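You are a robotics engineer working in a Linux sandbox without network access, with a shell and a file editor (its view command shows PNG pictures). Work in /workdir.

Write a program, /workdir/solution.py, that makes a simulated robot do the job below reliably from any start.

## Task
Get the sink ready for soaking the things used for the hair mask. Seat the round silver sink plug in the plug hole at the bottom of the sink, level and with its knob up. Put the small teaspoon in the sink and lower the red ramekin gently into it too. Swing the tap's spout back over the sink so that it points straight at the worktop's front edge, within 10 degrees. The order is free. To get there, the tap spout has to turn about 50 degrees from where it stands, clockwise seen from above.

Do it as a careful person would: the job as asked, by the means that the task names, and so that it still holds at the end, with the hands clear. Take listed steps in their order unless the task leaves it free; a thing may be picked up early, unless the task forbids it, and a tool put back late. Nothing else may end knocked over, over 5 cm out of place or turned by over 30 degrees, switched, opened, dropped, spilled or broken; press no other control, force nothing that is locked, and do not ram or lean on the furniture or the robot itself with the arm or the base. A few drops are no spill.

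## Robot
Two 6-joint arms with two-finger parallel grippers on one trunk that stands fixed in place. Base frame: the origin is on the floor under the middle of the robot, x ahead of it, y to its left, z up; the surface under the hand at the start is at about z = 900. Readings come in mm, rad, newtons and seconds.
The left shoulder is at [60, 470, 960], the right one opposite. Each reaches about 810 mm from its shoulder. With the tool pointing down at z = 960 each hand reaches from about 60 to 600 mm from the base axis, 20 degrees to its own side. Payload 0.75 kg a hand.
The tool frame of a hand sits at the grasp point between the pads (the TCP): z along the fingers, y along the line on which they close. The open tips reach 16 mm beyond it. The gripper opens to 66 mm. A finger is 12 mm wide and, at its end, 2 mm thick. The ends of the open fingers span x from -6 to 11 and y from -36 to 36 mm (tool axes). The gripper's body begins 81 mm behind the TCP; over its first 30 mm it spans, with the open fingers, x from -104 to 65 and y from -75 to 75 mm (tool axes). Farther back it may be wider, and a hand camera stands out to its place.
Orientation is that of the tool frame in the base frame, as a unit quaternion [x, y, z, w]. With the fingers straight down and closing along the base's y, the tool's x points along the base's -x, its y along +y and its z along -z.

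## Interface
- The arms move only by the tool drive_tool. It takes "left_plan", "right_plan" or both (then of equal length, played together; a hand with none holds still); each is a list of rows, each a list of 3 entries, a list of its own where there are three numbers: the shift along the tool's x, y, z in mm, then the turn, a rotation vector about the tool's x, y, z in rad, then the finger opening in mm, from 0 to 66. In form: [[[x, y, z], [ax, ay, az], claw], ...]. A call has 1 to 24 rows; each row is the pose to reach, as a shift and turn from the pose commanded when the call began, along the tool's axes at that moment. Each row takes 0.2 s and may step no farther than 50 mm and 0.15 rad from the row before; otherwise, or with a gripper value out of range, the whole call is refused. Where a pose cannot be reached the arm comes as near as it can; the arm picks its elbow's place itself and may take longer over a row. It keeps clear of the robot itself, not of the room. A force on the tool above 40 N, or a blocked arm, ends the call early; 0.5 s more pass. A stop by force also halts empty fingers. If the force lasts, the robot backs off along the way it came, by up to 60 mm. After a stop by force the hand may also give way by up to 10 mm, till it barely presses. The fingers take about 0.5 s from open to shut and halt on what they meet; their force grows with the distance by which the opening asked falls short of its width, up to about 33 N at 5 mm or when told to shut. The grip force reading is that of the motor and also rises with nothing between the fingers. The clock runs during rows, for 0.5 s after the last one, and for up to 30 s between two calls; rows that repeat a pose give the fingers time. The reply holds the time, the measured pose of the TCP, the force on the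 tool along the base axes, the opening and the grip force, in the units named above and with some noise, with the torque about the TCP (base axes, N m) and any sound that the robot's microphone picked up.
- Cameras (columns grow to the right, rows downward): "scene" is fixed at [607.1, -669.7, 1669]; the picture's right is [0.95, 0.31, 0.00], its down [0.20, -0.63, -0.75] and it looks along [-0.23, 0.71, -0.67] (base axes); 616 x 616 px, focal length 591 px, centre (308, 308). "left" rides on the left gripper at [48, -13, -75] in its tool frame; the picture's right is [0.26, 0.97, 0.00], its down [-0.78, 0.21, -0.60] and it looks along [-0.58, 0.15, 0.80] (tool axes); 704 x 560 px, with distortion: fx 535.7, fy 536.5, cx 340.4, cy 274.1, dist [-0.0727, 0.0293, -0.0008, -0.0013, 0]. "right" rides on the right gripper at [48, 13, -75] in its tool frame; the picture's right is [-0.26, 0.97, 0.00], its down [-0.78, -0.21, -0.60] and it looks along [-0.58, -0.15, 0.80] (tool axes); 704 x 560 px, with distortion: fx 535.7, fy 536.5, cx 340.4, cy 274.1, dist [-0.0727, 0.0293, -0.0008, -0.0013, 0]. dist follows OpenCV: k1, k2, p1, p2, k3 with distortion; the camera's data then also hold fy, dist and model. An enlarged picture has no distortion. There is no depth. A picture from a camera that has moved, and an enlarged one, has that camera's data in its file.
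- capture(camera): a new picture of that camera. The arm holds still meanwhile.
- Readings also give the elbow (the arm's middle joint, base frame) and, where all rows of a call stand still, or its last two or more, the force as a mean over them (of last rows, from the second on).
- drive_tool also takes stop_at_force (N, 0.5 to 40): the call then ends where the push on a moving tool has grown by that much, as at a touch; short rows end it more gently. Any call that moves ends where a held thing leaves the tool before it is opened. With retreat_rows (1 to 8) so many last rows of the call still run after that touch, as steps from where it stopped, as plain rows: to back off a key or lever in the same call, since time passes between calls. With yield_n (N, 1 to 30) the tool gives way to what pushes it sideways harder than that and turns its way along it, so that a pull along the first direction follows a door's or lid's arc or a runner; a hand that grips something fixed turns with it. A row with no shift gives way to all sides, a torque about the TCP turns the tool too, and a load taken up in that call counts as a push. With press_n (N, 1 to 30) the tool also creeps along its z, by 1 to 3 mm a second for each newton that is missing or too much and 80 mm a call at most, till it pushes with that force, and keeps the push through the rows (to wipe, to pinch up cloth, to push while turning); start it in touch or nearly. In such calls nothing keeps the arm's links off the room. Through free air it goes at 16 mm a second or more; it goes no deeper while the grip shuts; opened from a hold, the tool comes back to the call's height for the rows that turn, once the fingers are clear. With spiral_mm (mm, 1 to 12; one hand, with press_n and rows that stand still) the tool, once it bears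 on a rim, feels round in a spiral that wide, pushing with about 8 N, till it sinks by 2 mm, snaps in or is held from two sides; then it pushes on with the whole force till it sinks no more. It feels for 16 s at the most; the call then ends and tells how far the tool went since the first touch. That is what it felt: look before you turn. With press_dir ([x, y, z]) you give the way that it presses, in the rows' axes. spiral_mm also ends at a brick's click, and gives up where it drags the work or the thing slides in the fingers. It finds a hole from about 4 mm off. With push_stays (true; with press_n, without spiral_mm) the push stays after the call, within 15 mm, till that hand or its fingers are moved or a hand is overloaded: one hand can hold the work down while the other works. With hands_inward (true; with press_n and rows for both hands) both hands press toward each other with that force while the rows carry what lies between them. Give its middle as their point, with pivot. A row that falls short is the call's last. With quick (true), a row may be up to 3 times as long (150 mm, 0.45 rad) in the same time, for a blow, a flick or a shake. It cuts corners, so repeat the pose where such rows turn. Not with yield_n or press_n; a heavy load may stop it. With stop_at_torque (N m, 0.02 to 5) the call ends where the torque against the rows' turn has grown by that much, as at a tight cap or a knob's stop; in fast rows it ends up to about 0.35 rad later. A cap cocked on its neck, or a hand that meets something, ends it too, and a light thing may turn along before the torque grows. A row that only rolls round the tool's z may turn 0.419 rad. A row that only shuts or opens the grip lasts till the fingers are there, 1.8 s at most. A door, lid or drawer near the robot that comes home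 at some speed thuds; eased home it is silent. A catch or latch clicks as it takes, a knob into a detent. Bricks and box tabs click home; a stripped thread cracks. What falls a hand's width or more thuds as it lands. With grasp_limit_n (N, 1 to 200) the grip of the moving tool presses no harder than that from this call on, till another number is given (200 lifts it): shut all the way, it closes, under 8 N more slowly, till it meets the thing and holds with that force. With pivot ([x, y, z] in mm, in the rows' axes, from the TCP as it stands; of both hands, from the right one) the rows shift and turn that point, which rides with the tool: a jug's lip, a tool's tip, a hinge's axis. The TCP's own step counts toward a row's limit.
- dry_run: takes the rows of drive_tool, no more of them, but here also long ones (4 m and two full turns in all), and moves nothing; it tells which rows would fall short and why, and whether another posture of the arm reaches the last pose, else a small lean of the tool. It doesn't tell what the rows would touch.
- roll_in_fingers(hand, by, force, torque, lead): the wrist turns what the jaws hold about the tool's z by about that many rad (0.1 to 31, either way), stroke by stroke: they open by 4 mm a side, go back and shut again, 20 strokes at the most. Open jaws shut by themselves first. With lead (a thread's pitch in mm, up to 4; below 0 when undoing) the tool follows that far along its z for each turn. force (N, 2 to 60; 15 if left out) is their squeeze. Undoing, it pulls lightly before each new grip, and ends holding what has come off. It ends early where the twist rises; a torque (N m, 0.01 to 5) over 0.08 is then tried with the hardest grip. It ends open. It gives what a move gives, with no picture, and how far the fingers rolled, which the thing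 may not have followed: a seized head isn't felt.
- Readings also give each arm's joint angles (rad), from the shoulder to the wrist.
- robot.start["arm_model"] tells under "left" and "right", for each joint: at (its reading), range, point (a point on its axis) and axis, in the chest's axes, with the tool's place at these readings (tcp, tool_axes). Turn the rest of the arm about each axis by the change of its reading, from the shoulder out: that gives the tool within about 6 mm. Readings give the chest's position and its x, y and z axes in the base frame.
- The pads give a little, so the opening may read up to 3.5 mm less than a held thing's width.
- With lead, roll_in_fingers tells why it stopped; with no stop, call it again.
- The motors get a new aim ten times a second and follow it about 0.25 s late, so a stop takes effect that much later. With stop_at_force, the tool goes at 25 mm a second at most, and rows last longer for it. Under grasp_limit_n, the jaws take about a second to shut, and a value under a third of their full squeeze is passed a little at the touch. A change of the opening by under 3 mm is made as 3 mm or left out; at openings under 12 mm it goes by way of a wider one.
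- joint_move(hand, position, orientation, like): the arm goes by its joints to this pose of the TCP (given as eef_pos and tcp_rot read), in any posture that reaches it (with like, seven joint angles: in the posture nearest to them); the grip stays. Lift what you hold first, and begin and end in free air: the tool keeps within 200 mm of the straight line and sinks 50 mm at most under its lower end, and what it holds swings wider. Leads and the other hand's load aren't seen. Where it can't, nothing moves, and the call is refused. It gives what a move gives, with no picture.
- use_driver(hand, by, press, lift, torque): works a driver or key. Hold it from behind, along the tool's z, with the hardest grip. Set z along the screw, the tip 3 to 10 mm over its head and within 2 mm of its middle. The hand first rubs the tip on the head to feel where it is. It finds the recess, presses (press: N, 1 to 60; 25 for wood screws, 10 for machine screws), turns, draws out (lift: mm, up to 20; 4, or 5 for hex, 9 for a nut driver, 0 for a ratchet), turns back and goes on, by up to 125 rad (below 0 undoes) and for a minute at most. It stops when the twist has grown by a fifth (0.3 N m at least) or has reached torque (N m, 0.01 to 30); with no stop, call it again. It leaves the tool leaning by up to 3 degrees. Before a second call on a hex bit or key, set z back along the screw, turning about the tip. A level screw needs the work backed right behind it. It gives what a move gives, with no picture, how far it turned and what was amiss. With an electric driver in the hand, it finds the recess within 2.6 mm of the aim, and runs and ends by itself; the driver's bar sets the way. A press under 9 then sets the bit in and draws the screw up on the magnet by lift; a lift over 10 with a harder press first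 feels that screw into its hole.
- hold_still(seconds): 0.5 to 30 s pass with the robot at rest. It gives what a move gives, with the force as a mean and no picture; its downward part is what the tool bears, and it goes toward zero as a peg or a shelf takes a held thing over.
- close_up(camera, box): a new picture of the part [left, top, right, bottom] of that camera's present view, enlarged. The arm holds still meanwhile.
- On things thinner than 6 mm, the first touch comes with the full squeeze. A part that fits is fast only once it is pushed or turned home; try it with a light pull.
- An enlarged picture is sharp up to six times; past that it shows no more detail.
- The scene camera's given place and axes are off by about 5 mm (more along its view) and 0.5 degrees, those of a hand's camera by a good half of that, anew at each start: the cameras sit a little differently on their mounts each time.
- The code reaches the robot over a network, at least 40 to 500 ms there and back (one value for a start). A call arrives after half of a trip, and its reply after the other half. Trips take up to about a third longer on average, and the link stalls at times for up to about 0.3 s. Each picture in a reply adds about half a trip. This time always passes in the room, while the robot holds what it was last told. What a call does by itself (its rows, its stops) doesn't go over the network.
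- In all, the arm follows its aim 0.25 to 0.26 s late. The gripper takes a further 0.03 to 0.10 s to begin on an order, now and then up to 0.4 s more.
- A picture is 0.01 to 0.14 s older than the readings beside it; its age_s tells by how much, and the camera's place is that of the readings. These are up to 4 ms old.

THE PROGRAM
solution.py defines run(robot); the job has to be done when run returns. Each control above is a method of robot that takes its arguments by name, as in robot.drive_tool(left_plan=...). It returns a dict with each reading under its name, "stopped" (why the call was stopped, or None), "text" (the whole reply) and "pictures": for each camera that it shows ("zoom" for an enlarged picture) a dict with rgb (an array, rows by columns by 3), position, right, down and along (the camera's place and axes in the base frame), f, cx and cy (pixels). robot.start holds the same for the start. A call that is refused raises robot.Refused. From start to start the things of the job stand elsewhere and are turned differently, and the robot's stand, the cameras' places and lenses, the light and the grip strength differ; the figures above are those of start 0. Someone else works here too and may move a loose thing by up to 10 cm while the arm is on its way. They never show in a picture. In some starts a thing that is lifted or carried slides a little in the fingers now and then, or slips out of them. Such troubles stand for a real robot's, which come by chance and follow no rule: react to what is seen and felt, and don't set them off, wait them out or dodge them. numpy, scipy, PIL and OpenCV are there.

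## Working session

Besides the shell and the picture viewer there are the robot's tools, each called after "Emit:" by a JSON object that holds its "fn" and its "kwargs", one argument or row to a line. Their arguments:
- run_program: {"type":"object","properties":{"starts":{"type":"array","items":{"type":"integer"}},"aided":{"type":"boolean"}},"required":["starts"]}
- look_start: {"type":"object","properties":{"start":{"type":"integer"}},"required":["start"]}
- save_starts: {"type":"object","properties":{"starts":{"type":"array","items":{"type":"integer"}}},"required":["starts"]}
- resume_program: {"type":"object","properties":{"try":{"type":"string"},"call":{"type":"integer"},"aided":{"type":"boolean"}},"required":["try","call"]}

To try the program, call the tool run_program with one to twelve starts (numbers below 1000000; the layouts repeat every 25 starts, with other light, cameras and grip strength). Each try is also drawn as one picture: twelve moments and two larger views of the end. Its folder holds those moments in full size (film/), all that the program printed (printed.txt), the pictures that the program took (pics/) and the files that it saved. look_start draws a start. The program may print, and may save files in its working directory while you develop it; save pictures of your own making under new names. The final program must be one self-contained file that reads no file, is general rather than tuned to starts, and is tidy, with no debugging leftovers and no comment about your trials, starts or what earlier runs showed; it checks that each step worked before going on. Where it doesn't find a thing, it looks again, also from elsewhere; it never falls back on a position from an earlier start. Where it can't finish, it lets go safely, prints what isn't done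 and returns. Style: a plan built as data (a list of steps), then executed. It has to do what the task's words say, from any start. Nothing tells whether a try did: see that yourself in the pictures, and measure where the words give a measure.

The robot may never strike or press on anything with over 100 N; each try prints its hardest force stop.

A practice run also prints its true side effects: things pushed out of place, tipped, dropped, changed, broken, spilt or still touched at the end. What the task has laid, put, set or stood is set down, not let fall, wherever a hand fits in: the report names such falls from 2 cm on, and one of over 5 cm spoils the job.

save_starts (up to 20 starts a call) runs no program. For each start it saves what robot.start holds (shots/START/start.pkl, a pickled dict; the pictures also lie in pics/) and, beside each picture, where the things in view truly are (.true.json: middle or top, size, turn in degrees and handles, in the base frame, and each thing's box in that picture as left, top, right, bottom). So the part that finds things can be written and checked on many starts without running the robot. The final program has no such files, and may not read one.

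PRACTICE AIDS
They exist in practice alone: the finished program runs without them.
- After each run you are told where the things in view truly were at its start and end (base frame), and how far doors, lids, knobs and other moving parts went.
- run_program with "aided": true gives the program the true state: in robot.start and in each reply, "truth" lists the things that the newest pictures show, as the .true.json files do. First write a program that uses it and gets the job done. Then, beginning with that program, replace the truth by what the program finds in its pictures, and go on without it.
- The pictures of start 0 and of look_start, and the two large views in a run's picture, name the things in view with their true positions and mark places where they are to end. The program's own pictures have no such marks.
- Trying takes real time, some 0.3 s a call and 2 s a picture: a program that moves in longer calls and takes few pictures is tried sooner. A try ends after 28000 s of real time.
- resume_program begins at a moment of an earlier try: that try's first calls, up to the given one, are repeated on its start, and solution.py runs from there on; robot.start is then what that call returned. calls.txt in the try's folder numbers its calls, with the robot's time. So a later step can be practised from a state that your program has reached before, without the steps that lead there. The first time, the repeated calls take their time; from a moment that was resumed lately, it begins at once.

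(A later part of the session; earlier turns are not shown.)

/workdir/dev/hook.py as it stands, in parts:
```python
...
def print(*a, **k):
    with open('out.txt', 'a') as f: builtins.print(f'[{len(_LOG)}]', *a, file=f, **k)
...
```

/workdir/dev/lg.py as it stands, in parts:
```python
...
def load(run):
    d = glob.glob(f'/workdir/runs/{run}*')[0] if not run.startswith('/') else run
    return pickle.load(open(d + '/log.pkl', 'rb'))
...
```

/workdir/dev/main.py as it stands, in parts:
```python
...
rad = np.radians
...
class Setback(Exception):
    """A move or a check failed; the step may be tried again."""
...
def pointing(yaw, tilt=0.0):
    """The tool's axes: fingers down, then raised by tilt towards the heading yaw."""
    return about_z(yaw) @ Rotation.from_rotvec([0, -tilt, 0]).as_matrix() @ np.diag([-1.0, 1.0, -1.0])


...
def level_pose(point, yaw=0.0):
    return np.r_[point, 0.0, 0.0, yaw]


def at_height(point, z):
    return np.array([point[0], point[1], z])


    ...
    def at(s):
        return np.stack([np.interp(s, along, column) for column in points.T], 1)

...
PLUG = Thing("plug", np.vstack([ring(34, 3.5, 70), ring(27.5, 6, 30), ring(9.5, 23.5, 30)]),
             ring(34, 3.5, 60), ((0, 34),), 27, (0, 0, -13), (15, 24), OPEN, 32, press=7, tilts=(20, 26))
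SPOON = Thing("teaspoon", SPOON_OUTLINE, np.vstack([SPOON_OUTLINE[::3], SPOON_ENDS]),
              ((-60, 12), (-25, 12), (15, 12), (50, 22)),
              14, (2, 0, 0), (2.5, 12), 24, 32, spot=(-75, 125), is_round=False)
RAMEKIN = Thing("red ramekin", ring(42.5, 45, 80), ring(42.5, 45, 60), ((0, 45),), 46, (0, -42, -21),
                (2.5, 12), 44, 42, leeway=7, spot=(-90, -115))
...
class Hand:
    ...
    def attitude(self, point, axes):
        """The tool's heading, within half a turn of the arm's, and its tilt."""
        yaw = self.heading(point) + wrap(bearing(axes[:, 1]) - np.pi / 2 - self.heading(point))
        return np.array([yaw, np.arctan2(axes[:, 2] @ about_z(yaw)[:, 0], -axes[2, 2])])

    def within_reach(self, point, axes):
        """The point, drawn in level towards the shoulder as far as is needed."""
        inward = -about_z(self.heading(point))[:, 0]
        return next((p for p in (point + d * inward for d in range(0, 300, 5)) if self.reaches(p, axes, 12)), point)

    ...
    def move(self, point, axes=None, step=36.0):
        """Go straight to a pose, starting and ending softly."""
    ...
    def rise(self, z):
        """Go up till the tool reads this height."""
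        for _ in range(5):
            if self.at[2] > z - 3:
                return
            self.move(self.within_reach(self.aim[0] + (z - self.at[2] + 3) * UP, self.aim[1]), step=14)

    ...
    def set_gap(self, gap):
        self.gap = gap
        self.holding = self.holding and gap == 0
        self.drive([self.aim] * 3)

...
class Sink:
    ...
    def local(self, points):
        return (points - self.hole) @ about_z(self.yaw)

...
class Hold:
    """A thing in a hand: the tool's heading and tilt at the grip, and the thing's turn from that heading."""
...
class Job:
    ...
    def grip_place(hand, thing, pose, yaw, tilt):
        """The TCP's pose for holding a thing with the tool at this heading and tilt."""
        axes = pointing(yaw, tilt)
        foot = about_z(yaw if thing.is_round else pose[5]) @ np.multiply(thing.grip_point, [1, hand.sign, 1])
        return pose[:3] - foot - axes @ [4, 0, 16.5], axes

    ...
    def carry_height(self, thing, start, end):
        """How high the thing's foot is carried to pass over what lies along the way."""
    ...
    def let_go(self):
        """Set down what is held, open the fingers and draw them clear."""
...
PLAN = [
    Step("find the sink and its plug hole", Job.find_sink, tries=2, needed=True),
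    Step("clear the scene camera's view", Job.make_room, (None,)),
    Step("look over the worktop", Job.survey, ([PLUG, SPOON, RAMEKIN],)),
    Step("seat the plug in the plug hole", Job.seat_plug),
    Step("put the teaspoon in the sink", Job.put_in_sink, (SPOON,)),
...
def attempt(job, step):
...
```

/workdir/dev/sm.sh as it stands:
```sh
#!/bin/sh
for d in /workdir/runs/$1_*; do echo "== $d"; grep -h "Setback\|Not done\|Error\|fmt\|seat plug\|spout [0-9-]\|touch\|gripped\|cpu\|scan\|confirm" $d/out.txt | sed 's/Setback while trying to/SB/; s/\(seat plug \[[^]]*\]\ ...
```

Emit:
{"fn": "run_program", "kwargs": {
  "starts": [13,20,11,17]
}}

```text
start 13: the program ran to its end; ended at 254 s after 202 calls; force stops 0; side effects: none; picture: runs/019_start13/film.png
truly, at the start (base frame, mm): plug middle [268.0, 195.0, 913.0], turned 140.0 degrees; kitchen sink plug hole top [575.0, 228.0, 730.0], turned -90.0 degrees; teaspoon middle [280.0, 405.0, 907.0], turned 111.0 degrees; sink bowl middle [547.0, 228.0, 742.0], turned -90.0 degrees; ramekin middle [274.0, 72.0, 923.0], turned -100.0 degrees; tap spout middle [730.0, 168.0, 1172.0], turned to 50.0 degrees (shut 0.0, open 60.0); dish brush middle [420.0, 575.0, 920.0], turned 2.0 degrees; ramekin middle [550.0, -425.0, 923.0], turned -90.0 degrees; kitchen scale tare button middle [523.0, -331.0, 919.0], slid to -0.0 (shut 0.0, open 2.0); silicone spatula middle [518.0, -640.0, 906.0], turned -87.0 degrees; top left kitchen unit drawer middle [478.0, -422.0, 770.0], slid to 0.0 (shut 0.0, open 475.0); sponge middle [650.0, 565.0, 916.0]; kitchen scale middle [605.0, -270.0, 909.0], turned -86.0 degrees; egg bowl middle [675.0, -540.0, 934.0], turned -90.0 degrees; egg middle [680.0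, -519.0, 927.0], turned 84.0 degrees
truly, at the end (base frame, mm): plug middle [576.0, 229.0, 743.0], turned 163.0 degrees; kitchen sink plug hole top [575.0, 228.0, 730.0], turned -90.0 degrees; teaspoon middle [497.0, 327.0, 737.0], turned 180.0 degrees; sink bowl middle [547.0, 228.0, 742.0], turned -90.0 degrees; ramekin middle [494.0, 113.0, 753.0], turned -23.0 degrees; tap spout middle [702.0, 230.0, 1172.0], turned to -1.7 degrees (shut 0.0, open 60.0); ramekin middle [550.0, -425.0, 923.0], turned -90.0 degrees; kitchen scale tare button middle [523.0, -331.0, 919.0], slid to -0.0 (shut 0.0, open 2.0); silicone spatula middle [518.0, -640.0, 906.0], turned -87.0 degrees; top left kitchen unit drawer middle [478.0, -422.0, 770.0], slid to 0.0 (shut 0.0, open 475.0); kitchen scale middle [605.0, -270.0, 909.0], turned -86.0 degrees; egg bowl middle [675.0, -540.0, 934.0], turned -90.0 degrees; egg middle [680.0, -519.0, 927.0], turned 84.0 degrees
truly, parts that move: tap spout turns from 0 (shut) to 60 (open) degrees: 50 at the start, -1.7 to 50 on the way, -1.7 at the end; kitchen scale tare button slides from 0 (shut) to 2 (open) mm: -0 at the start, -0 to -0 on the way, -0 at the end; top left kitchen unit drawer slides from 0 (shut) to 475 (open) mm: 0 at the start, 0 to 0 on the way, 0 at the end; tap lever turns from 0 (shut) to 40 (open) degrees: 0 at the start, 0 to 0 on the way, 0 at the end; left kitchen unit sink cupboard door turns from 0 (shut) to 94 (open) degrees: 0 at the start, 0 to 0 on the way, 0 at the end; right kitchen unit sink cupboard door turns from 0 (shut) to 94 (open) degrees: 0 at the start, 0 to 0 on the way, 0 at the end; kettle lid turns from 0 (shut) to 82 (open) degrees: -0 at the start, -0 to -0 on the way, -0 at the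 end; kettle switch turns from 0 (shut) to 14 (open) degrees: 0 at the start, 0 to 0 on the way, 0 at the end

start 20: the program ran to its end; ended at 272 s after 217 calls; force stops 0; side effects: none; picture: runs/019_start20/film.png
truly, at the start (base frame, mm): plug middle [280.0, 64.0, 913.0], turned -31.0 degrees; kitchen sink plug hole top [575.0, 278.0, 730.0], turned -90.0 degrees; teaspoon middle [275.0, 292.0, 907.0], turned 127.0 degrees; sink bowl middle [547.0, 278.0, 742.0], turned -90.0 degrees; ramekin middle [356.0, -111.0, 923.0], turned -157.0 degrees; tap spout middle [730.0, 218.0, 1172.0], turned to 50.0 degrees (shut 0.0, open 60.0); dish brush middle [420.0, 625.0, 920.0], turned 2.0 degrees; ramekin middle [550.0, -375.0, 923.0], turned -90.0 degrees; silicone spatula middle [518.0, -590.0, 906.0], turned -87.0 degrees; kitchen scale tare button middle [523.0, -281.0, 919.0], slid to -0.0 (shut 0.0, open 2.0); top left kitchen unit drawer middle [478.0, -372.0, 770.0], slid to 0.0 (shut 0.0, open 475.0); egg bowl middle [675.0, -490.0, 934.0], turned -90.0 degrees; egg middle [680.0, -469.0, 927.0], turned 84.0 degrees; egg middle [680.0, -510.0, 928.0], turned -83.0 degrees; sponge middle [650.0, 615.0, 916.0]
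truly, at the end (base frame, mm): plug middle [573.0, 278.0, 743.0], turned 12.0 degrees; kitchen sink plug hole top [575.0, 278.0, 730.0], turned -90.0 degrees; sink bowl middle [547.0, 278.0, 742.0], turned -90.0 degrees; ramekin middle [489.0, 166.0, 753.0], turned -121.0 degrees; tap spout middle [702.0, 280.0, 1172.0], turned to -1.3 degrees (shut 0.0, open 60.0); ramekin middle [550.0, -375.0, 923.0], turned -90.0 degrees; silicone spatula middle [518.0, -590.0, 906.0], turned -87.0 degrees; kitchen scale tare button middle [523.0, -281.0, 919.0], slid to -0.0 (shut 0.0, open 2.0); top left kitchen unit drawer middle [478.0, -372.0, 770.0], slid to 0.0 (shut 0.0, open 475.0); egg bowl middle [675.0, -490.0, 934.0], turned -90.0 degrees; egg middle [680.0, -469.0, 927.0], turned 84.0 degrees; egg middle [680.0, -510.0, 928.0], turned -83.0 degrees
truly, parts that move: tap spout turns from 0 (shut) to 60 (open) degrees: 50 at the start, -1.3 to 50 on the way, -1.3 at the end; kitchen scale tare button slides from 0 (shut) to 2 (open) mm: -0 at the start, -0 to -0 on the way, -0 at the end; top left kitchen unit drawer slides from 0 (shut) to 475 (open) mm: 0 at the start, 0 to 0 on the way, 0 at the end; tap lever turns from 0 (shut) to 40 (open) degrees: 0 at the start, 0 to 0 on the way, 0 at the end; second left kitchen unit drawer slides from 0 (shut) to 475 (open) mm: 0 at the start, 0 to 0 on the way, 0 at the end; right kitchen unit sink cupboard door turns from 0 (shut) to 94 (open) degrees: 0 at the start, 0 to 0 on the way, 0 at the end; kettle lid turns from 0 (shut) to 82 (open) degrees: -0 at the start, -0 to -0 on the way, -0 at the end; kettle switch turns from 0 (shut) to 14 (open) degrees: 0 at the start, 0 to 0 on the way, 0 at the end

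start 11: the program ran to its end; ended at 261 s after 179 calls; force stops 0; side effects: none; picture: runs/019_start11/film.png
truly, at the start (base frame, mm): plug middle [278.0, 232.0, 913.0], turned -98.0 degrees; kitchen sink plug hole top [575.0, 278.0, 730.0], turned -90.0 degrees; teaspoon middle [296.0, 393.0, 907.0], turned 79.0 degrees; sink bowl middle [547.0, 278.0, 742.0], turned -90.0 degrees; ramekin middle [306.0, -49.0, 923.0], turned 43.0 degrees; tap spout middle [730.0, 218.0, 1172.0], turned to 50.0 degrees (shut 0.0, open 60.0); dish brush middle [420.0, 625.0, 920.0], turned 2.0 degrees; ramekin middle [550.0, -375.0, 923.0], turned -90.0 degrees; silicone spatula middle [518.0, -590.0, 906.0], turned -87.0 degrees; kitchen scale tare button middle [523.0, -281.0, 919.0], slid to -0.0 (shut 0.0, open 2.0); egg bowl middle [675.0, -490.0, 934.0], turned -90.0 degrees; egg middle [680.0, -469.0, 927.0], turned 84.0 degrees; egg middle [680.0, -510.0, 928.0], turned -83.0 degrees; sponge middle [650.0, 615.0, 916.0]
truly, at the end (base frame, mm): plug middle [574.0, 279.0, 744.0], turned -66.0 degrees; kitchen sink plug hole top [575.0, 278.0, 730.0], turned -90.0 degrees; teaspoon middle [499.0, 380.0, 737.0], turned 178.0 degrees; sink bowl middle [547.0, 278.0, 742.0], turned -90.0 degrees; ramekin middle [485.0, 168.0, 753.0], turned 73.0 degrees; tap spout middle [702.0, 280.0, 1172.0], turned to -1.5 degrees (shut 0.0, open 60.0); dish brush middle [420.0, 625.0, 920.0], turned 2.0 degrees; ramekin middle [550.0, -375.0, 923.0], turned -90.0 degrees; silicone spatula middle [518.0, -590.0, 906.0], turned -87.0 degrees; kitchen scale tare button middle [523.0, -281.0, 919.0], slid to -0.0 (shut 0.0, open 2.0); egg bowl middle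 [675.0, -490.0, 934.0], turned -90.0 degrees; egg middle [680.0, -469.0, 927.0], turned 84.0 degrees; egg middle [680.0, -510.0, 928.0], turned -83.0 degrees; sponge middle [650.0, 615.0, 916.0]
truly, parts that move: tap spout turns from 0 (shut) to 60 (open) degrees: 50 at the start, -1.5 to 50 on the way, -1.5 at the end; kitchen scale tare button slides from 0 (shut) to 2 (open) mm: -0 at the start, -0 to -0 on the way, -0 at the end; tap lever turns from 0 (shut) to 40 (open) degrees: 0 at the start, 0 to 0 on the way, 0 at the end; kettle switch turns from 0 (shut) to 14 (open) degrees: 0 at the start, 0 to 0 on the way, 0 at the end

start 17: the program ran to its end; ended at 320 s after 211 calls; force stops 0; side effects: none; picture: runs/019_start17/film.png
truly, at the start (base frame, mm): plug middle [258.0, 39.0, 913.0], turned -178.0 degrees; kitchen sink plug hole top [575.0, 228.0, 730.0], turned -90.0 degrees; teaspoon middle [288.0, 318.0, 907.0], turned -80.0 degrees; sink bowl middle [547.0, 228.0, 742.0], turned -90.0 degrees; ramekin middle [371.0, -97.0, 923.0], turned -24.0 degrees; tap spout middle [730.0, 168.0, 1172.0], turned to 50.0 degrees (shut 0.0, open 60.0); dish brush middle [420.0, 575.0, 920.0], turned 2.0 degrees; ramekin middle [550.0, -425.0, 923.0], turned -90.0 degrees; kitchen scale tare button middle [523.0, -331.0, 919.0], slid to -0.0 (shut 0.0, open 2.0); silicone spatula middle [518.0, -640.0, 906.0], turned -87.0 degrees; sponge middle [650.0, 565.0, 916.0]; kitchen scale middle [605.0, -270.0, 909.0], turned -86.0 degrees; egg bowl middle [675.0, -540.0, 934.0], turned -90.0 degrees; egg middle [680.0, -519.0, 927.0], turned 84.0 degrees
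truly, at the end (base frame, mm): plug middle [575.0, 229.0, 743.0], turned -138.0 degrees; kitchen sink plug hole top [575.0, 228.0, 730.0], turned -90.0 degrees; teaspoon middle [488.0, 325.0, 737.0], turned 0.0 degrees; sink bowl middle [547.0, 228.0, 742.0], turned -90.0 degrees; ramekin middle [485.0, 116.0, 753.0], turned -5.0 degrees; tap spout middle [702.0, 231.0, 1172.0], turned to -2.2 degrees (shut 0.0, open 60.0); dish brush middle [420.0, 575.0, 920.0], turned 2.0 degrees; ramekin middle [550.0, -425.0, 923.0], turned -90.0 degrees; kitchen scale tare button middle [523.0, -331.0, 919.0], slid to -0.0 (shut 0.0, open 2.0); silicone spatula middle [518.0, -640.0, 906.0], turned -87.0 degrees; sponge middle [650.0, 565.0, 916.0]; kitchen scale middle [605.0, -270.0, 909.0], turned -86.0 degrees; egg bowl middle [675.0, -540.0, 934.0], turned -90.0 degrees; egg middle [680.0, -519.0, 927.0], turned 84.0 degrees; egg middle [680.0, -560.0, 928.0], turned -83.0 degrees
truly, parts that move: tap spout turns from 0 (shut) to 60 (open) degrees: 50 at the start, -2.2 to 50.1 on the way, -2.2 at the end; kitchen scale tare button slides from 0 (shut) to 2 (open) mm: -0 at the start, -0 to -0 on the way, -0 at the end; tap lever turns from 0 (shut) to 40 (open) degrees: 0 at the start, 0 to 0 on the way, 0 at the end; top left kitchen unit drawer slides from 0 (shut) to 475 (open) mm: 0 at the start, 0 to 0 on the way, 0 at the end; kettle switch turns from 0 (shut) to 14 (open) degrees: 0 at the start, 0 to 0 on the way, 0 at the end
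```

```bash
cd /workdir; dev/sm.sh 019
```

```text
== /workdir/runs/019_start11
[22] c plug 0.81;[36] g plug 19.2 y 3 t 20;[58] tch -1.8 op 18.9;[64] seat plug [-1.  1.  0.];[67] c sp 0.82;[85] tch 2.9 op 24.4;[86] g sp 5.5 y -74 t 0;[106] tch 0.5 op 5.5;[114] c sp 0.72;[117] c ram 0.98;[125] g ram 5.5 y 36 t 7;[146] tch 0.5 op 5.2;[154] c ram 0.99;[158] seat plug [-1.  1.  0.];[161] spout 51.2 0.82;[178] spout -0.8 0.81;[179] cpu 13;
== /workdir/runs/019_start13
[22] c plug 0.86;[33] g plug 19.6 y -0 t 20;[54] tch -1.7 op 19.5;[60] seat plug [1. 1. 0.];[63] c sp 0.85;[82] tch 1.3 op 23.9;[83] g sp 5.2 y -48 t 0;[86] SB put the sp in the sink: it slipped out of the fingers;[91] c sp 0.80;[109] tch 2.0 op 23.9;[110] g sp 5.0 y -42 t 0;[131] tch -2.4 op 5.0;[139] c sp 0.81;[142] c ram 0.99;[148] g ram 4.6 y -5 t 0;[169] tch 10.6 op 4.1;[177] c ram 0.99;[181] seat plug [1.  0.5 0. ];[184] spout 50.0 0.90;[201] spout -2.0 0.85;[202] cpu 14;
== /workdir/runs/019_start17
[22] c plug 0.84;[32] g plug 18.8 y 1 t 20;[55] tch -1.4 op 18.8;[61] seat plug [-0.5  1.   0. ];[64] c sp 0.84;[84] tch -1.2 op 23.9;[85] g sp 5.1 y -41 t 0;[106] tch -1.9 op 5.1;[114] c sp 0.73;[118] c ram 0.98;[126] g ram right 4.6 y 5 t 0;[147] tch 1.8 op 4.4;[154] c ram 0.99;[163] g ram 4.6 y -3 t 20;[180] tch 4.7 op 4.2;[186] c ram 0.99;[190] seat plug [-0.5  1.   0. ];[193] spout 50.9 0.88;[210] spout -1.8 0.79;[211] cpu 14;
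== /workdir/runs/019_start20
[22] c plug 0.85;[32] g plug 18.9 y -2 t 20;[55] tch -2.4 op 18.9;[61] seat plug [-1.5  0.   0. ];[64] c sp 0.88;[83] tch 1.0 op 24.4;[84] g sp 5.3 y -10 t 0;[104] tch -1.7 op 5.3;[112] c sp 0.81;[116] c ram 0.99;[124] g ram right 5.8 y 6 t 0;[144] tch 1.8 op 5.5;[151] c ram 0.99;[159] g ram 6.9 y 15 t 7;[183] tch -4.5 op 6.2;[191] c ram 0.99;[195] seat plug [-1.5 -0.5  0. ];[198] spout 50.3 0.89;[216] spout -1.8 0.87;[217] cpu 14;
```

View /workdir/runs/019_start20/film.png

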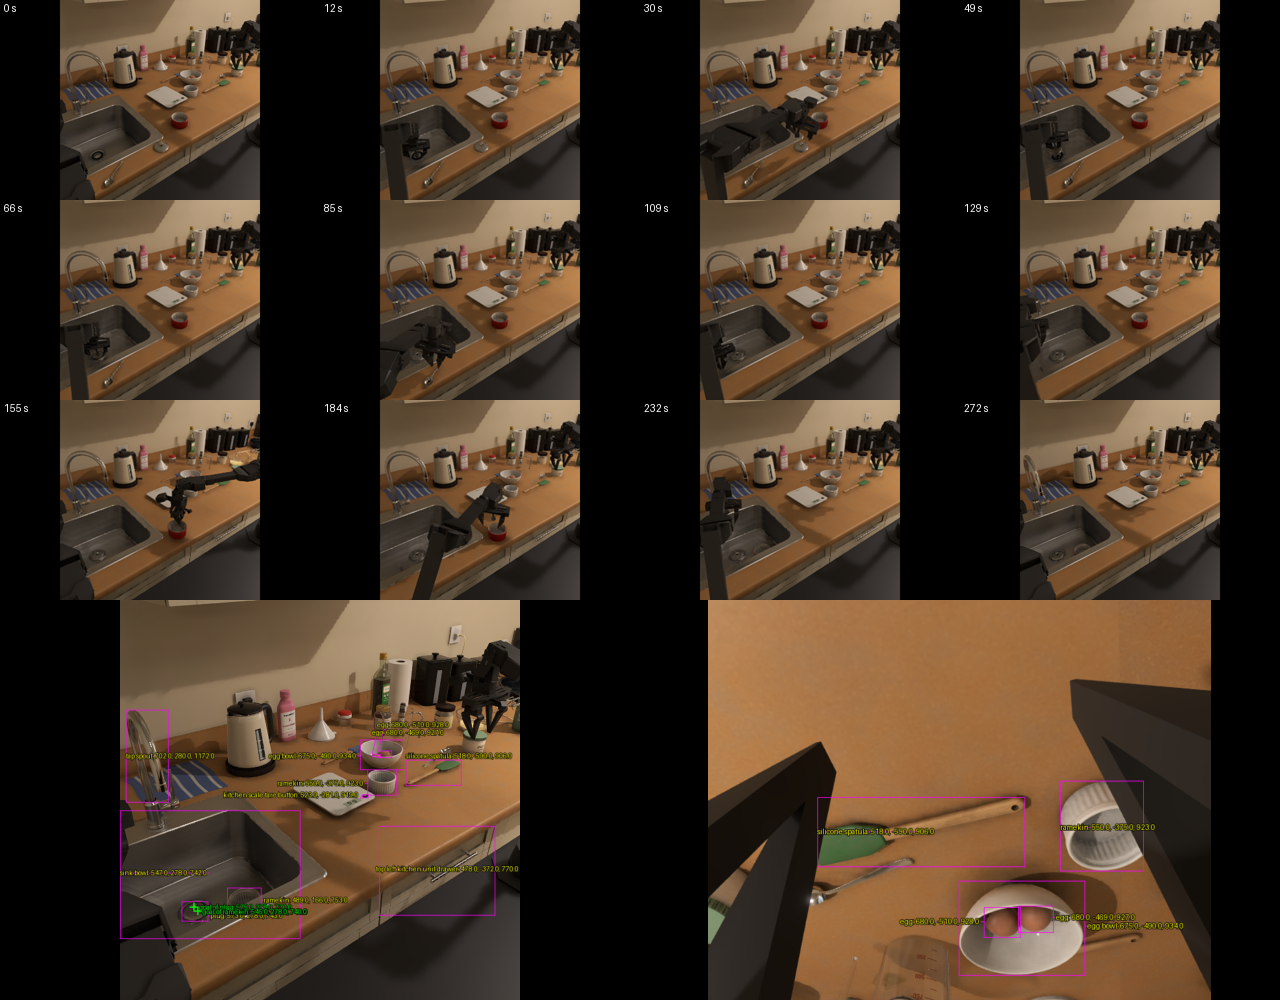

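```bash
cd /workdir; grep -n "\[8[0-9]\]\|\[9[0-9]\]\|\[110\]" runs/019_start13/out.txt | cut -c1-170; python3 dev/lg.py 019_start13 146 176; python3 dev/lg.py 019_start13 pics 3 500 91 139 177
```

```text
16:[82] touch 1.3 op 23.9
17:[83] gripped teaspoon left 5.2 turn -48 tilt 0
18:[83] spot [-75.  95.   0.] 5
19:[86] Setback while trying to put the teaspoon in the sink: it slipped out of the fingers
20:[91] confirm teaspoon [281.36 393.46 899.53  -0.03  -0.01   2.04] 0.80
21:[94] near teaspoon [278.31 390.24 898.15  -0.02  -0.01   2.06]
22:[96] near teaspoon [277.72 392.1  898.11  -0.02  -0.03   2.05]
24:[110] gripped teaspoon left 5.0 turn -42 tilt 0
25:[110] spot [-75.  95.   0.] 5
146 l 5 d [  0.9  -5.1 -38.8] g 44 | at [312.   78.8 954.2] y-63 t0 F [ 4 -4  6] op 44.0 
147 l 2 d [ -2.2   1.4 -11. ] g 44 | at [310.2  79.9 942.9] y-63 t0 F [ 3 -3  7] op 44.0 
148 l 3 d [0. 0. 0.] g 0 | at [309.8  79.6 942.6] y-63 t0 F [ 4 -2  8] op 4.6 
149 l 4 d [ 0.3 -1.  29.9] g 0 | at [307.5  82.6 955.8] y-62 t2 F [ -6   9 -10] op 4.2 
150 l 2 d [ 0.2 -0.6 16.7] g 0 | at [307.7  81.5 969.8] y-62 t2 F [ -4   7 -10] op 4.2 
151 l 15 d [  1.5 195.3   2.6] g 0 | at [485.4 155.  980.9] y4 t1 F [-24  17 -10] op 3.9 
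152 l 13 d [  -0.4    0.7 -179.5] g 0 | at [490.2 155.3 806.1] y5 t0 F [ 2 -2  3] op 3.9 
153 l 1 d [-1.4 -0.5 -4. ] g 0 | at [489.2 156.1 802.1] y5 t0 F [ 6 -4  4] op 3.9 
154 l 1 d [-0.8 -1.  -4. ] g 0 | at [488.1 155.6 798.6] y5 t0 F [ 5 -2  3] op 3.9 
155 l 1 d [-0.2 -0.7 -4. ] g 0 | at [487.  155.4 793.4] y5 t0 F [-3  3  3] op 3.9 
156 l 1 d [ 0.4 -0.6 -4. ] g 0 | at [486.5 155.7 786.9] y5 t1 F [-10   8   3] op 3.9 
157 l 1 d [ 0.7 -0.7 -4. ] g 0 | at [487.  155.  785.3] y5 t1 F [-18  13   6] op 3.9 
158 l 1 d [ 0.5 -0.3 -4. ] g 0 | at [487.6 154.  783.7] y5 t1 F [-17  13   6] op 3.9 
159 l 1 d [ 0.1  0.3 -2.3] g 0 | at [488.  153.5 783.4] y5 t0 F [-13  11   7] op 4.1 
160 l 1 d [-0.1  0.5 -2. ] g 0 | at [488.8 153.2 782.3] y5 t0 F [-6  6  8] op 4.1 
161 l 1 d [ 0. -0. -2.] g 0 | at [489.  152.6 781.8] y5 t0 F [-7  6  8] op 4.1 
162 l 1 d [ 0. -0. -2.] g 0 | at [489.8 151.9 780.7] y5 t0 F [0 2 9] op 4.1 
163 l 1 d [ 0. -0. -2.] g 0 | at [490.4 151.9 779.1] y5 t0 F [-2  4 10] op 4.3 
164 l 1 d [ 0. -0. -2.] g 0 | at [490.5 152.  778.6] y5 t0 F [-6  6 12] op 4.3 
165 l 1 d [ 0. -0. -2.] g 0 | at [491.1 151.4 778.6] y5 t1 F [ 2  0 15] op 4.3 
166 l 1 d [ 0. -0. -2.] g 0 | at [491.2 151.4 778.6] y5 t1 F [-9  9 17] op 4.3 
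167 l 1 d [ 0. -0. -2.] g 0 | at [491.9 151.  778.4] y5 t1 F [-2  3 18] op 4.3 
168 l 1 d [ 0. -0. -2.] g 0 | at [492.4 150.5 778.4] y5 t1 F [-4  5 19] op 4.3 
169 l 1 d [ 5.  -0.7 17.4] g 0 | at [491.6 151.3 780. ] y5 t1 F [-18  11   4] op 4.1 
170 l 3 d [0. 0. 0.] g 44 | at [491.4 152.8 778.5] y5 t1 F [-12  10   3] op 44.1 
171 l 5 d [ 0.8 -0.7 25. ] g 44 | at [488.2 154.9 784.9] y5 t2 F [-7  5 -5] op 44.1 
172 l 6 d [ 2.3 -2.5 41.9] g 44 | at [487.9 155.1 820.9] y5 t2 F [-3  2 -9] op 44.1 
173 l 3 d [0. 0. 0.] g 66 | at [488.7 154.7 822.6] y5 t2 F [-2  1 -8] op 65.9 
174 l 7 d [  3.8  -3.5 144.5] g 66 | at [492.9 151.1 970.1] y5 t2 F [ -9   8 -10] op 65.9 
175 l 10 d [-36.8  43.7   3.2] g 66 | at [439.5 156.2 974.2] y-39 t2 F [ 21 -17   3] op 65.9 
176 l 4 d [  0.2  -0.1 -80.1] g 66 | at [438.4 155.7 914. ] y-40 t0 F [ 4 -3  7] op 65.9 
```

View /tmp/a.png

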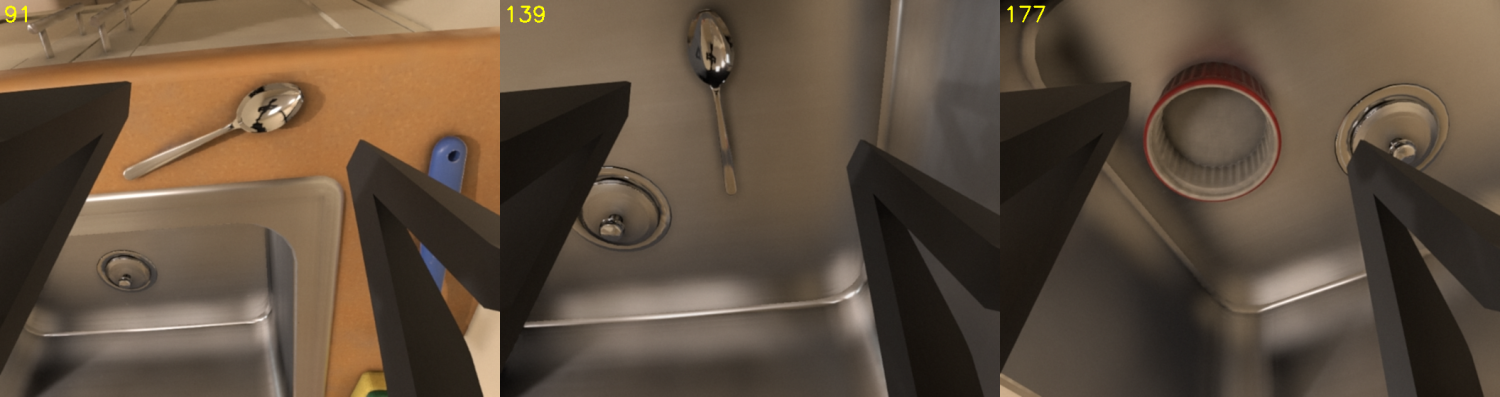

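```bash
cd /workdir; cat > dev/t_resume13.py <<'E'

def _run(robot):
    st = dict(robot.start)
    st['arm_model'] = {'left': {'point': [0, [60, 470, 0]]}, 'right': {'point': [0, [60, -470, 0]]}}
    robot.start = st
    job = Job(robot)
    for h in (job.left, job.right):
        h.home = (np.array([300., 470 * h.sign, 1158]), pointing(0.0))
    job.sink = Sink(np.array([577.42, 227.26, 731.77]), 0.0)
    job.seen = {PLUG: level_pose([576.97, 225.99, 730.44]), RAMEKIN: level_pose([273, 74.5, 900]), SPOON: level_pose([280.5, 400.2, 899.5], 1.99)}
    job.left.gap = 0.0
    job.hold = Hold(job.left, SPOON, rad(-66), 0.0, 1.99 - rad(-66))
    job.let_go()
    print('fell', job.seen[SPOON].round(1))
    for step in PLAN[4:]:
        print(step.goal, attempt(job, step))
E
python3 - <<'E'
import sys; sys.path.insert(0,'/workdir/dev')
from lg import *
s,l=load('018_start13'); print(s['arm_model']['left']['point'], s['chest position'])
E
cat dev/main.py dev/hook.py dev/t_resume13.py > solution.py
```

```text
[[60.0, 470.0, -48.0], [60.0, 470.0, 0.0], [60.0, 470.0, 0.0], [17.3, 470.1, 302.9], [207.1, 469.8, 366.0], [301.9, 469.7, 397.6], [301.1, 469.9, 292.8]] [-0.0, 0.1, 960.0]
```

Emit:
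{"fn": "resume_program", "kwargs": {
  "try": "018_start13",
  "call": 85
}}

```text
start 13: the program ran to its end; ended at 271 s after 132 calls; force stops 0; side effects: none; picture: runs/020_start13/film.png
truly, at the start (base frame, mm): plug middle [268.0, 195.0, 913.0], turned 140.0 degrees; kitchen sink plug hole top [575.0, 228.0, 730.0], turned -90.0 degrees; teaspoon middle [280.0, 405.0, 907.0], turned 111.0 degrees; sink bowl middle [547.0, 228.0, 742.0], turned -90.0 degrees; ramekin middle [274.0, 72.0, 923.0], turned -100.0 degrees; tap spout middle [730.0, 168.0, 1172.0], turned to 50.0 degrees (shut 0.0, open 60.0); dish brush middle [420.0, 575.0, 920.0], turned 2.0 degrees; ramekin middle [550.0, -425.0, 923.0], turned -90.0 degrees; kitchen scale tare button middle [523.0, -331.0, 919.0], slid to -0.0 (shut 0.0, open 2.0); silicone spatula middle [518.0, -640.0, 906.0], turned -87.0 degrees; top left kitchen unit drawer middle [478.0, -422.0, 770.0], slid to 0.0 (shut 0.0, open 475.0); sponge middle [650.0, 565.0, 916.0]; kitchen scale middle [605.0, -270.0, 909.0], turned -86.0 degrees; egg bowl middle [675.0, -540.0, 934.0], turned -90.0 degrees; egg middle [680.0, -519.0, 927.0], turned 84.0 degrees
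truly, at the end (base frame, mm): plug middle [575.0, 229.0, 743.0], turned 165.0 degrees; kitchen sink plug hole top [575.0, 228.0, 730.0], turned -90.0 degrees; teaspoon middle [521.0, 339.0, 738.0], turned -134.0 degrees; sink bowl middle [547.0, 228.0, 742.0], turned -90.0 degrees; ramekin middle [493.0, 116.0, 753.0], turned -24.0 degrees; tap spout middle [702.0, 231.0, 1172.0], turned to -2.0 degrees (shut 0.0, open 60.0); ramekin middle [550.0, -425.0, 923.0], turned -90.0 degrees; kitchen scale tare button middle [523.0, -331.0, 919.0], slid to -0.0 (shut 0.0, open 2.0); silicone spatula middle [518.0, -640.0, 906.0], turned -87.0 degrees; top left kitchen unit drawer middle [478.0, -422.0, 770.0], slid to 0.0 (shut 0.0, open 475.0); kitchen scale middle [605.0, -270.0, 909.0], turned -86.0 degrees; egg bowl middle [675.0, -540.0, 934.0], turned -90.0 degrees; egg middle [680.0, -519.0, 927.0], turned 84.0 degrees
truly, parts that move: tap spout turns from 0 (shut) to 60 (open) degrees: 50 at the start, -2 to 50 on the way, -2 at the end; kitchen scale tare button slides from 0 (shut) to 2 (open) mm: -0 at the start, -0 to -0 on the way, -0 at the end; top left kitchen unit drawer slides from 0 (shut) to 475 (open) mm: 0 at the start, 0 to 0 on the way, 0 at the end; tap lever turns from 0 (shut) to 40 (open) degrees: 0 at the start, 0 to 0 on the way, 0 at the end; left kitchen unit sink cupboard door turns from 0 (shut) to 94 (open) degrees: 0 at the start, 0 to 0 on the way, 0 at the end; right kitchen unit sink cupboard door turns from 0 (shut) to 94 (open) degrees: 0 at the start, 0 to 0 on the way, 0 at the end; kettle lid turns from 0 (shut) to 82 (open) degrees: -0 at the start, -0 to -0 on the way, -0 at the end; kettle switch turns from 0 (shut) to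 14 (open) degrees: 0 at the start, 0 to 0 on the way, 0 at the end
```

```bash
cd /workdir; head -24 runs/020_start13/out.txt | cut -c1-170; python3 - <<'E'
import sys; sys.path.insert(0,'/workdir/dev')
from lg import *
s,l=load('020_start13'); print([i+1 for i,(n,k,r) in enumerate(l) if n=='capture'])
E
```

```text
[3] fell [430.6 348.6 731.8   0.    0.    2.8]
[5] confirm teaspoon [476.68 371.96 733.84   0.03  -0.03   3.95] 0.87
[9] near teaspoon [476.02 372.04 727.88   0.02  -0.02   4.  ]
[13] near teaspoon [471.96 368.46 728.38   0.04  -0.04   4.01]
[16] near teaspoon [472.98 369.47 728.59   0.05  -0.04   4.02]
[30] touch 2.1 op 23.7
[31] gripped teaspoon left 4.9 turn 64 tilt 20
[31] spot [-60. 110.   0.] 50
[56] touch -1.1 op 5.0
[64] confirm teaspoon [525.04 337.34 729.33  -0.    -0.     3.96] 0.81
[64] put the teaspoon in the sink True
[67] confirm red ramekin [269.16  67.17 908.71  -0.01   0.02  -0.  ] 0.98
[69] near red ramekin [273.34  62.45 899.29  -0.06  -0.01  -0.  ]
[71] near red ramekin [271.45  64.05 900.99  -0.04   0.01   0.  ]
[75] gripped red ramekin left 4.3 turn -5 tilt 0
[75] spot [ -90. -115.    0.] 5
[99] touch -1.8 op 4.5
[107] confirm red ramekin [491.66 112.63 738.28  -0.02  -0.    -0.  ] 0.99
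[107] lower the red ramekin into the sink True
[111] seat plug [0.5 0.5 0. ] [576.72 225.52 730.33  -0.02  -0.     0.  ]
[111] see that the plug is still seated True
[114] spout 50.2 0.89
[131] spout -2.1 0.85
[131] swing the spout straight True
[5, 9, 13, 16, 64, 67, 69, 71, 107, 111, 114, 131]
```

```bash
cd /workdir; cat > dev/t_drop.py <<'E'

_carry = Job.carry
_done = set()
def _dropping(self, hold, target, yaw):
    hand, thing, start = hold.hand, hold.thing, self.seen[hold.thing]
    if thing in _done or hand.side == 'right': return _carry(self, hold, target, yaw)
    _done.add(thing)
    rng = np.random.default_rng(int(hand.at[0] * 1000))
    place, axes = self.grip_place(hand, thing, level_pose(target, yaw + hold.twist), yaw, hold.tilt)
    hand.rise(self.carry_height(thing, start, target) + place[2] - target[2])
    f = rng.uniform(0.35, 1.0)
    a0 = hand.attitude(*hand.aim); a1 = hand.attitude(place, axes)
    p = hand.aim[0] + f * (at_height(place, hand.aim[0][2]) - hand.aim[0]); ax = pointing(*(a0 + f * (a1 - a0)))
    hand.move(hand.within_reach(p, ax), ax, step=26)
    print('Error: DROP', thing.name, round(f, 2), self.sink.local(hand.at).round())
    hand.set_gap(hand.opening + 4); hand.set_gap(hand.opening + 4)
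    hand.set_gap(0.0); hand.holding = False
    raise Setback('dropped')
Job.carry = _dropping
E
cat dev/main.py dev/hook.py dev/t_drop.py > solution.py
```

```text
(no output)
```

Emit:
{"fn": "run_program", "kwargs": {
  "starts": [1,4,8,12]
}}

```text
start 1: the program ran to its end; ended at 411 s after 282 calls; force stops 0; side effects: units sink drain1 plug was dropped, not set down; teaspoon was dropped, not set down; teaspoon was let fall 15 cm into its place; picture: runs/021_start1/film.png
truly, at the start (base frame, mm): plug middle [271.0, 147.0, 913.0], turned -42.0 degrees; kitchen sink plug hole top [575.0, 278.0, 730.0], turned -90.0 degrees; teaspoon middle [286.0, 443.0, 907.0], turned -98.0 degrees; sink bowl middle [547.0, 278.0, 742.0], turned -90.0 degrees; ramekin middle [305.0, -96.0, 923.0], turned 157.0 degrees; tap spout middle [730.0, 218.0, 1172.0], turned to 50.0 degrees (shut 0.0, open 60.0); dish brush middle [420.0, 625.0, 920.0], turned 2.0 degrees; ramekin middle [550.0, -375.0, 923.0], turned -90.0 degrees; silicone spatula middle [518.0, -590.0, 906.0], turned -87.0 degrees; kitchen scale tare button middle [523.0, -281.0, 919.0], slid to -0.0 (shut 0.0, open 2.0); egg bowl middle [675.0, -490.0, 934.0], turned -90.0 degrees; egg middle [680.0, -469.0, 927.0], turned 84.0 degrees; egg middle [680.0, -510.0, 928.0], turned -83.0 degrees; sponge middle [650.0, 615.0, 916.0]
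truly, at the end (base frame, mm): plug middle [411.0, 210.0, 743.0], turned -25.0 degrees; kitchen sink plug hole top [575.0, 278.0, 730.0], turned -90.0 degrees; teaspoon middle [500.0, 366.0, 737.0], turned -175.0 degrees; sink bowl middle [547.0, 278.0, 742.0], turned -90.0 degrees; ramekin middle [517.0, 150.0, 753.0], turned -134.0 degrees; tap spout middle [702.0, 275.0, 1172.0], turned to 2.2 degrees (shut 0.0, open 60.0); dish brush middle [420.0, 625.0, 920.0], turned 2.0 degrees; ramekin middle [550.0, -375.0, 923.0], turned -90.0 degrees; silicone spatula middle [518.0, -590.0, 906.0], turned -87.0 degrees; kitchen scale tare button middle [523.0, -281.0, 919.0], slid to -0.0 (shut 0.0, open 2.0); egg bowl middle [675.0, -490.0, 934.0], turned -90.0 degrees; egg middle [680.0, -469.0, 927.0], turned 84.0 degrees; egg middle [680.0, -510.0, 928.0], turned -83.0 degrees
truly, parts that move: tap spout turns from 0 (shut) to 60 (open) degrees: 50 at the start, 2.2 to 50 on the way, 2.2 at the end; kitchen scale tare button slides from 0 (shut) to 2 (open) mm: -0 at the start, -0 to -0 on the way, -0 at the end; tap lever turns from 0 (shut) to 40 (open) degrees: 0 at the start, 0 to 0 on the way, 0 at the end; kettle lid turns from 0 (shut) to 82 (open) degrees: -0 at the start, -0 to -0 on the way, -0 at the end

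start 4: the program ran to its end; ended at 361 s after 263 calls; force stops 0; side effects: units sink drain1 plug was dropped, not set down; teaspoon was dropped, not set down; ramekin was dropped, not set down; teaspoon was let fall 19 cm into its place; ramekin was let fall 20 cm into its place; picture: runs/021_start4/film.png
truly, at the start (base frame, mm): plug middle [271.0, 171.0, 913.0], turned 121.0 degrees; kitchen sink plug hole top [575.0, 228.0, 730.0], turned -90.0 degrees; teaspoon middle [265.0, 410.0, 907.0], turned 107.0 degrees; sink bowl middle [547.0, 228.0, 742.0], turned -90.0 degrees; ramekin middle [272.0, 2.0, 923.0], turned 4.0 degrees; tap spout middle [730.0, 168.0, 1172.0], turned to 50.0 degrees (shut 0.0, open 60.0); dish brush middle [420.0, 575.0, 920.0], turned 2.0 degrees; ramekin middle [550.0, -425.0, 923.0], turned -90.0 degrees; silicone spatula middle [518.0, -640.0, 906.0], turned -87.0 degrees; sponge middle [650.0, 565.0, 916.0]; kitchen scale middle [605.0, -270.0, 909.0], turned -86.0 degrees; egg bowl middle [675.0, -540.0, 934.0], turned -90.0 degrees; egg middle [680.0, -519.0, 927.0], turned 84.0 degrees
truly, at the end (base frame, mm): plug middle [573.0, 227.0, 744.0], turned 137.0 degrees; kitchen sink plug hole top [575.0, 228.0, 730.0], turned -90.0 degrees; teaspoon middle [477.0, 322.0, 737.0], turned 174.0 degrees; sink bowl middle [547.0, 228.0, 742.0], turned -90.0 degrees; ramekin middle [460.0, 123.0, 753.0], turned 86.0 degrees; tap spout middle [702.0, 227.0, 1172.0], turned to 0.6 degrees (shut 0.0, open 60.0); dish brush middle [420.0, 575.0, 920.0], turned 2.0 degrees; ramekin middle [550.0, -425.0, 923.0], turned -90.0 degrees; silicone spatula middle [518.0, -640.0, 906.0], turned -87.0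 degrees; sponge middle [650.0, 565.0, 916.0]; kitchen scale middle [605.0, -270.0, 909.0], turned -86.0 degrees; egg bowl middle [675.0, -540.0, 934.0], turned -90.0 degrees; egg middle [680.0, -519.0, 927.0], turned 84.0 degrees
truly, parts that move: tap spout turns from 0 (shut) to 60 (open) degrees: 50 at the start, 0.6 to 50 on the way, 0.6 at the end; tap lever turns from 0 (shut) to 40 (open) degrees: 0 at the start, 0 to 0 on the way, 0 at the end; kitchen scale tare button slides from 0 (shut) to 2 (open) mm: -0 at the start, -0 to -0 on the way, -0 at the end; kettle lid turns from 0 (shut) to 82 (open) degrees: -0 at the start, -0 to -0 on the way, -0 at the end

start 8: the program ran to its end; ended at 333 s after 281 calls; force stops 0; side effects: teaspoon was dropped, not set down; ramekin was dropped, not set down; teaspoon was let fall 14 cm into its place; ramekin was let fall 16 cm into its place; picture: runs/021_start8/film.png
truly, at the start (base frame, mm): plug middle [324.0, 204.0, 913.0], turned -97.0 degrees; kitchen sink plug hole top [625.0, 328.0, 730.0], turned -90.0 degrees; teaspoon middle [343.0, 327.0, 907.0], turned -96.0 degrees; sink bowl middle [597.0, 328.0, 742.0], turned -90.0 degrees; ramekin middle [393.0, -28.0, 923.0], turned -115.0 degrees; tap spout middle [780.0, 268.0, 1172.0], turned to 50.0 degrees (shut 0.0, open 60.0); dish brush middle [470.0, 675.0, 920.0], turned 2.0 degrees; silicone spatula middle [568.0, -540.0, 906.0], turned -87.0 degrees; ramekin middle [600.0, -325.0, 923.0], turned -90.0 degrees; kitchen scale tare button middle [573.0, -231.0, 919.0], slid to -0.0 (shut 0.0, open 2.0)
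truly, at the end (base frame, mm): plug middle [626.0, 328.0, 745.0], turned 19.0 degrees; kitchen sink plug hole top [625.0, 328.0, 730.0], turned -90.0 degrees; teaspoon middle [540.0, 422.0, 738.0], turned 1.0 degrees; sink bowl middle [597.0, 328.0, 742.0], turned -90.0 degrees; ramekin middle [520.0, 231.0, 753.0], turned -101.0 degrees; tap spout middle [752.0, 332.0, 1172.0], turned to -2.7 degrees (shut 0.0, open 60.0); dish brush middle [470.0, 675.0, 920.0], turned 2.0 degrees; silicone spatula middle [568.0, -540.0, 906.0], turned -87.0 degrees; ramekin middle [600.0, -325.0, 923.0], turned -90.0 degrees; kitchen scale tare button middle [573.0, -231.0, 919.0], slid to -0.0 (shut 0.0, open 2.0)
truly, parts that move: tap spout turns from 0 (shut) to 60 (open) degrees: 50 at the start, -2.7 to 50.1 on the way, -2.7 at the end; kitchen scale tare button slides from 0 (shut) to 2 (open) mm: -0 at the start, -0 to -0 on the way, -0 at the end; tap lever turns from 0 (shut) to 40 (open) degrees: 0 at the start, 0 to 0 on the way, 0 at the end

start 12: the program ran to its end; ended at 358 s after 272 calls; force stops 0; side effects: none; picture: runs/021_start12/film.png
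truly, at the start (base frame, mm): plug middle [272.0, 173.0, 913.0], turned -46.0 degrees; kitchen sink plug hole top [575.0, 328.0, 730.0], turned -90.0 degrees; teaspoon middle [281.0, 455.0, 907.0], turned -114.0 degrees; sink bowl middle [547.0, 328.0, 742.0], turned -90.0 degrees; ramekin middle [306.0, -30.0, 923.0], turned 107.0 degrees; tap spout middle [730.0, 268.0, 1172.0], turned to 50.0 degrees (shut 0.0, open 60.0); dish brush middle [420.0, 675.0, 920.0], turned 2.0 degrees; silicone spatula middle [518.0, -540.0, 906.0], turned -87.0 degrees; ramekin middle [550.0, -325.0, 923.0], turned -90.0 degrees; kitchen scale tare button middle [523.0, -231.0, 919.0], slid to -0.0 (shut 0.0, open 2.0); spoon middle [585.0, -645.0, 909.0], turned -82.0 degrees; egg bowl middle [675.0, -440.0, 934.0], turned -90.0 degrees; egg middle [680.0, -460.0, 928.0], turned -83.0 degrees; egg middle [680.0, -419.0, 927.0], turned 84.0 degrees
truly, at the end (base frame, mm): plug middle [574.0, 326.0, 744.0], turned 38.0 degrees; kitchen sink plug hole top [575.0, 328.0, 730.0], turned -90.0 degrees; teaspoon middle [479.0, 444.0, 738.0], turned 127.0 degrees; sink bowl middle [547.0, 328.0, 742.0], turned -90.0 degrees; ramekin middle [476.0, 250.0, 753.0], turned 172.0 degrees; tap spout middle [702.0, 322.0, 1172.0], turned to 4.3 degrees (shut 0.0, open 60.0); silicone spatula middle [518.0, -540.0, 906.0], turned -87.0 degrees; ramekin middle [550.0, -325.0, 923.0], turned -90.0 degrees; kitchen scale tare button middle [523.0, -231.0, 919.0], slid to -0.0 (shut 0.0, open 2.0); spoon middle [585.0, -645.0, 909.0], turned -82.0 degrees; egg bowl middle [675.0, -440.0, 934.0], turned -90.0 degrees; egg middle [680.0, -460.0, 928.0], turned -83.0 degrees; egg middle [680.0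, -419.0, 927.0], turned 84.0 degrees
truly, parts that move: tap spout turns from 0 (shut) to 60 (open) degrees: 50 at the start, 3.3 to 50 on the way, 4.3 at the end; kitchen scale tare button slides from 0 (shut) to 2 (open) mm: -0 at the start, -0 to -0 on the way, -0 at the end; tap lever turns from 0 (shut) to 40 (open) degrees: 0 at the start, 0 to 0 on the way, 0 at the end; right kitchen unit sink cupboard door turns from 0 (shut) to 94 (open) degrees: 0 at the start, 0 to 0 on the way, 0 at the end; left kitchen unit sink cupboard door turns from 0 (shut) to 94 (open) degrees: 0 at the start, 0 to 0 on the way, 0 at the end; top left kitchen unit drawer slides from 0 (shut) to 475 (open) mm: 0 at the start, 0 to 0 on the way, 0 at the end; second left kitchen unit drawer slides from 0 (shut) to 475 (open) mm: 0 at the start, 0 to 0 on the way, 0 at the end; kettle lid turns from 0 (shut) to 82 (open) degrees: -0 at the start, -0 to -0 on the way, -0 at the end
```

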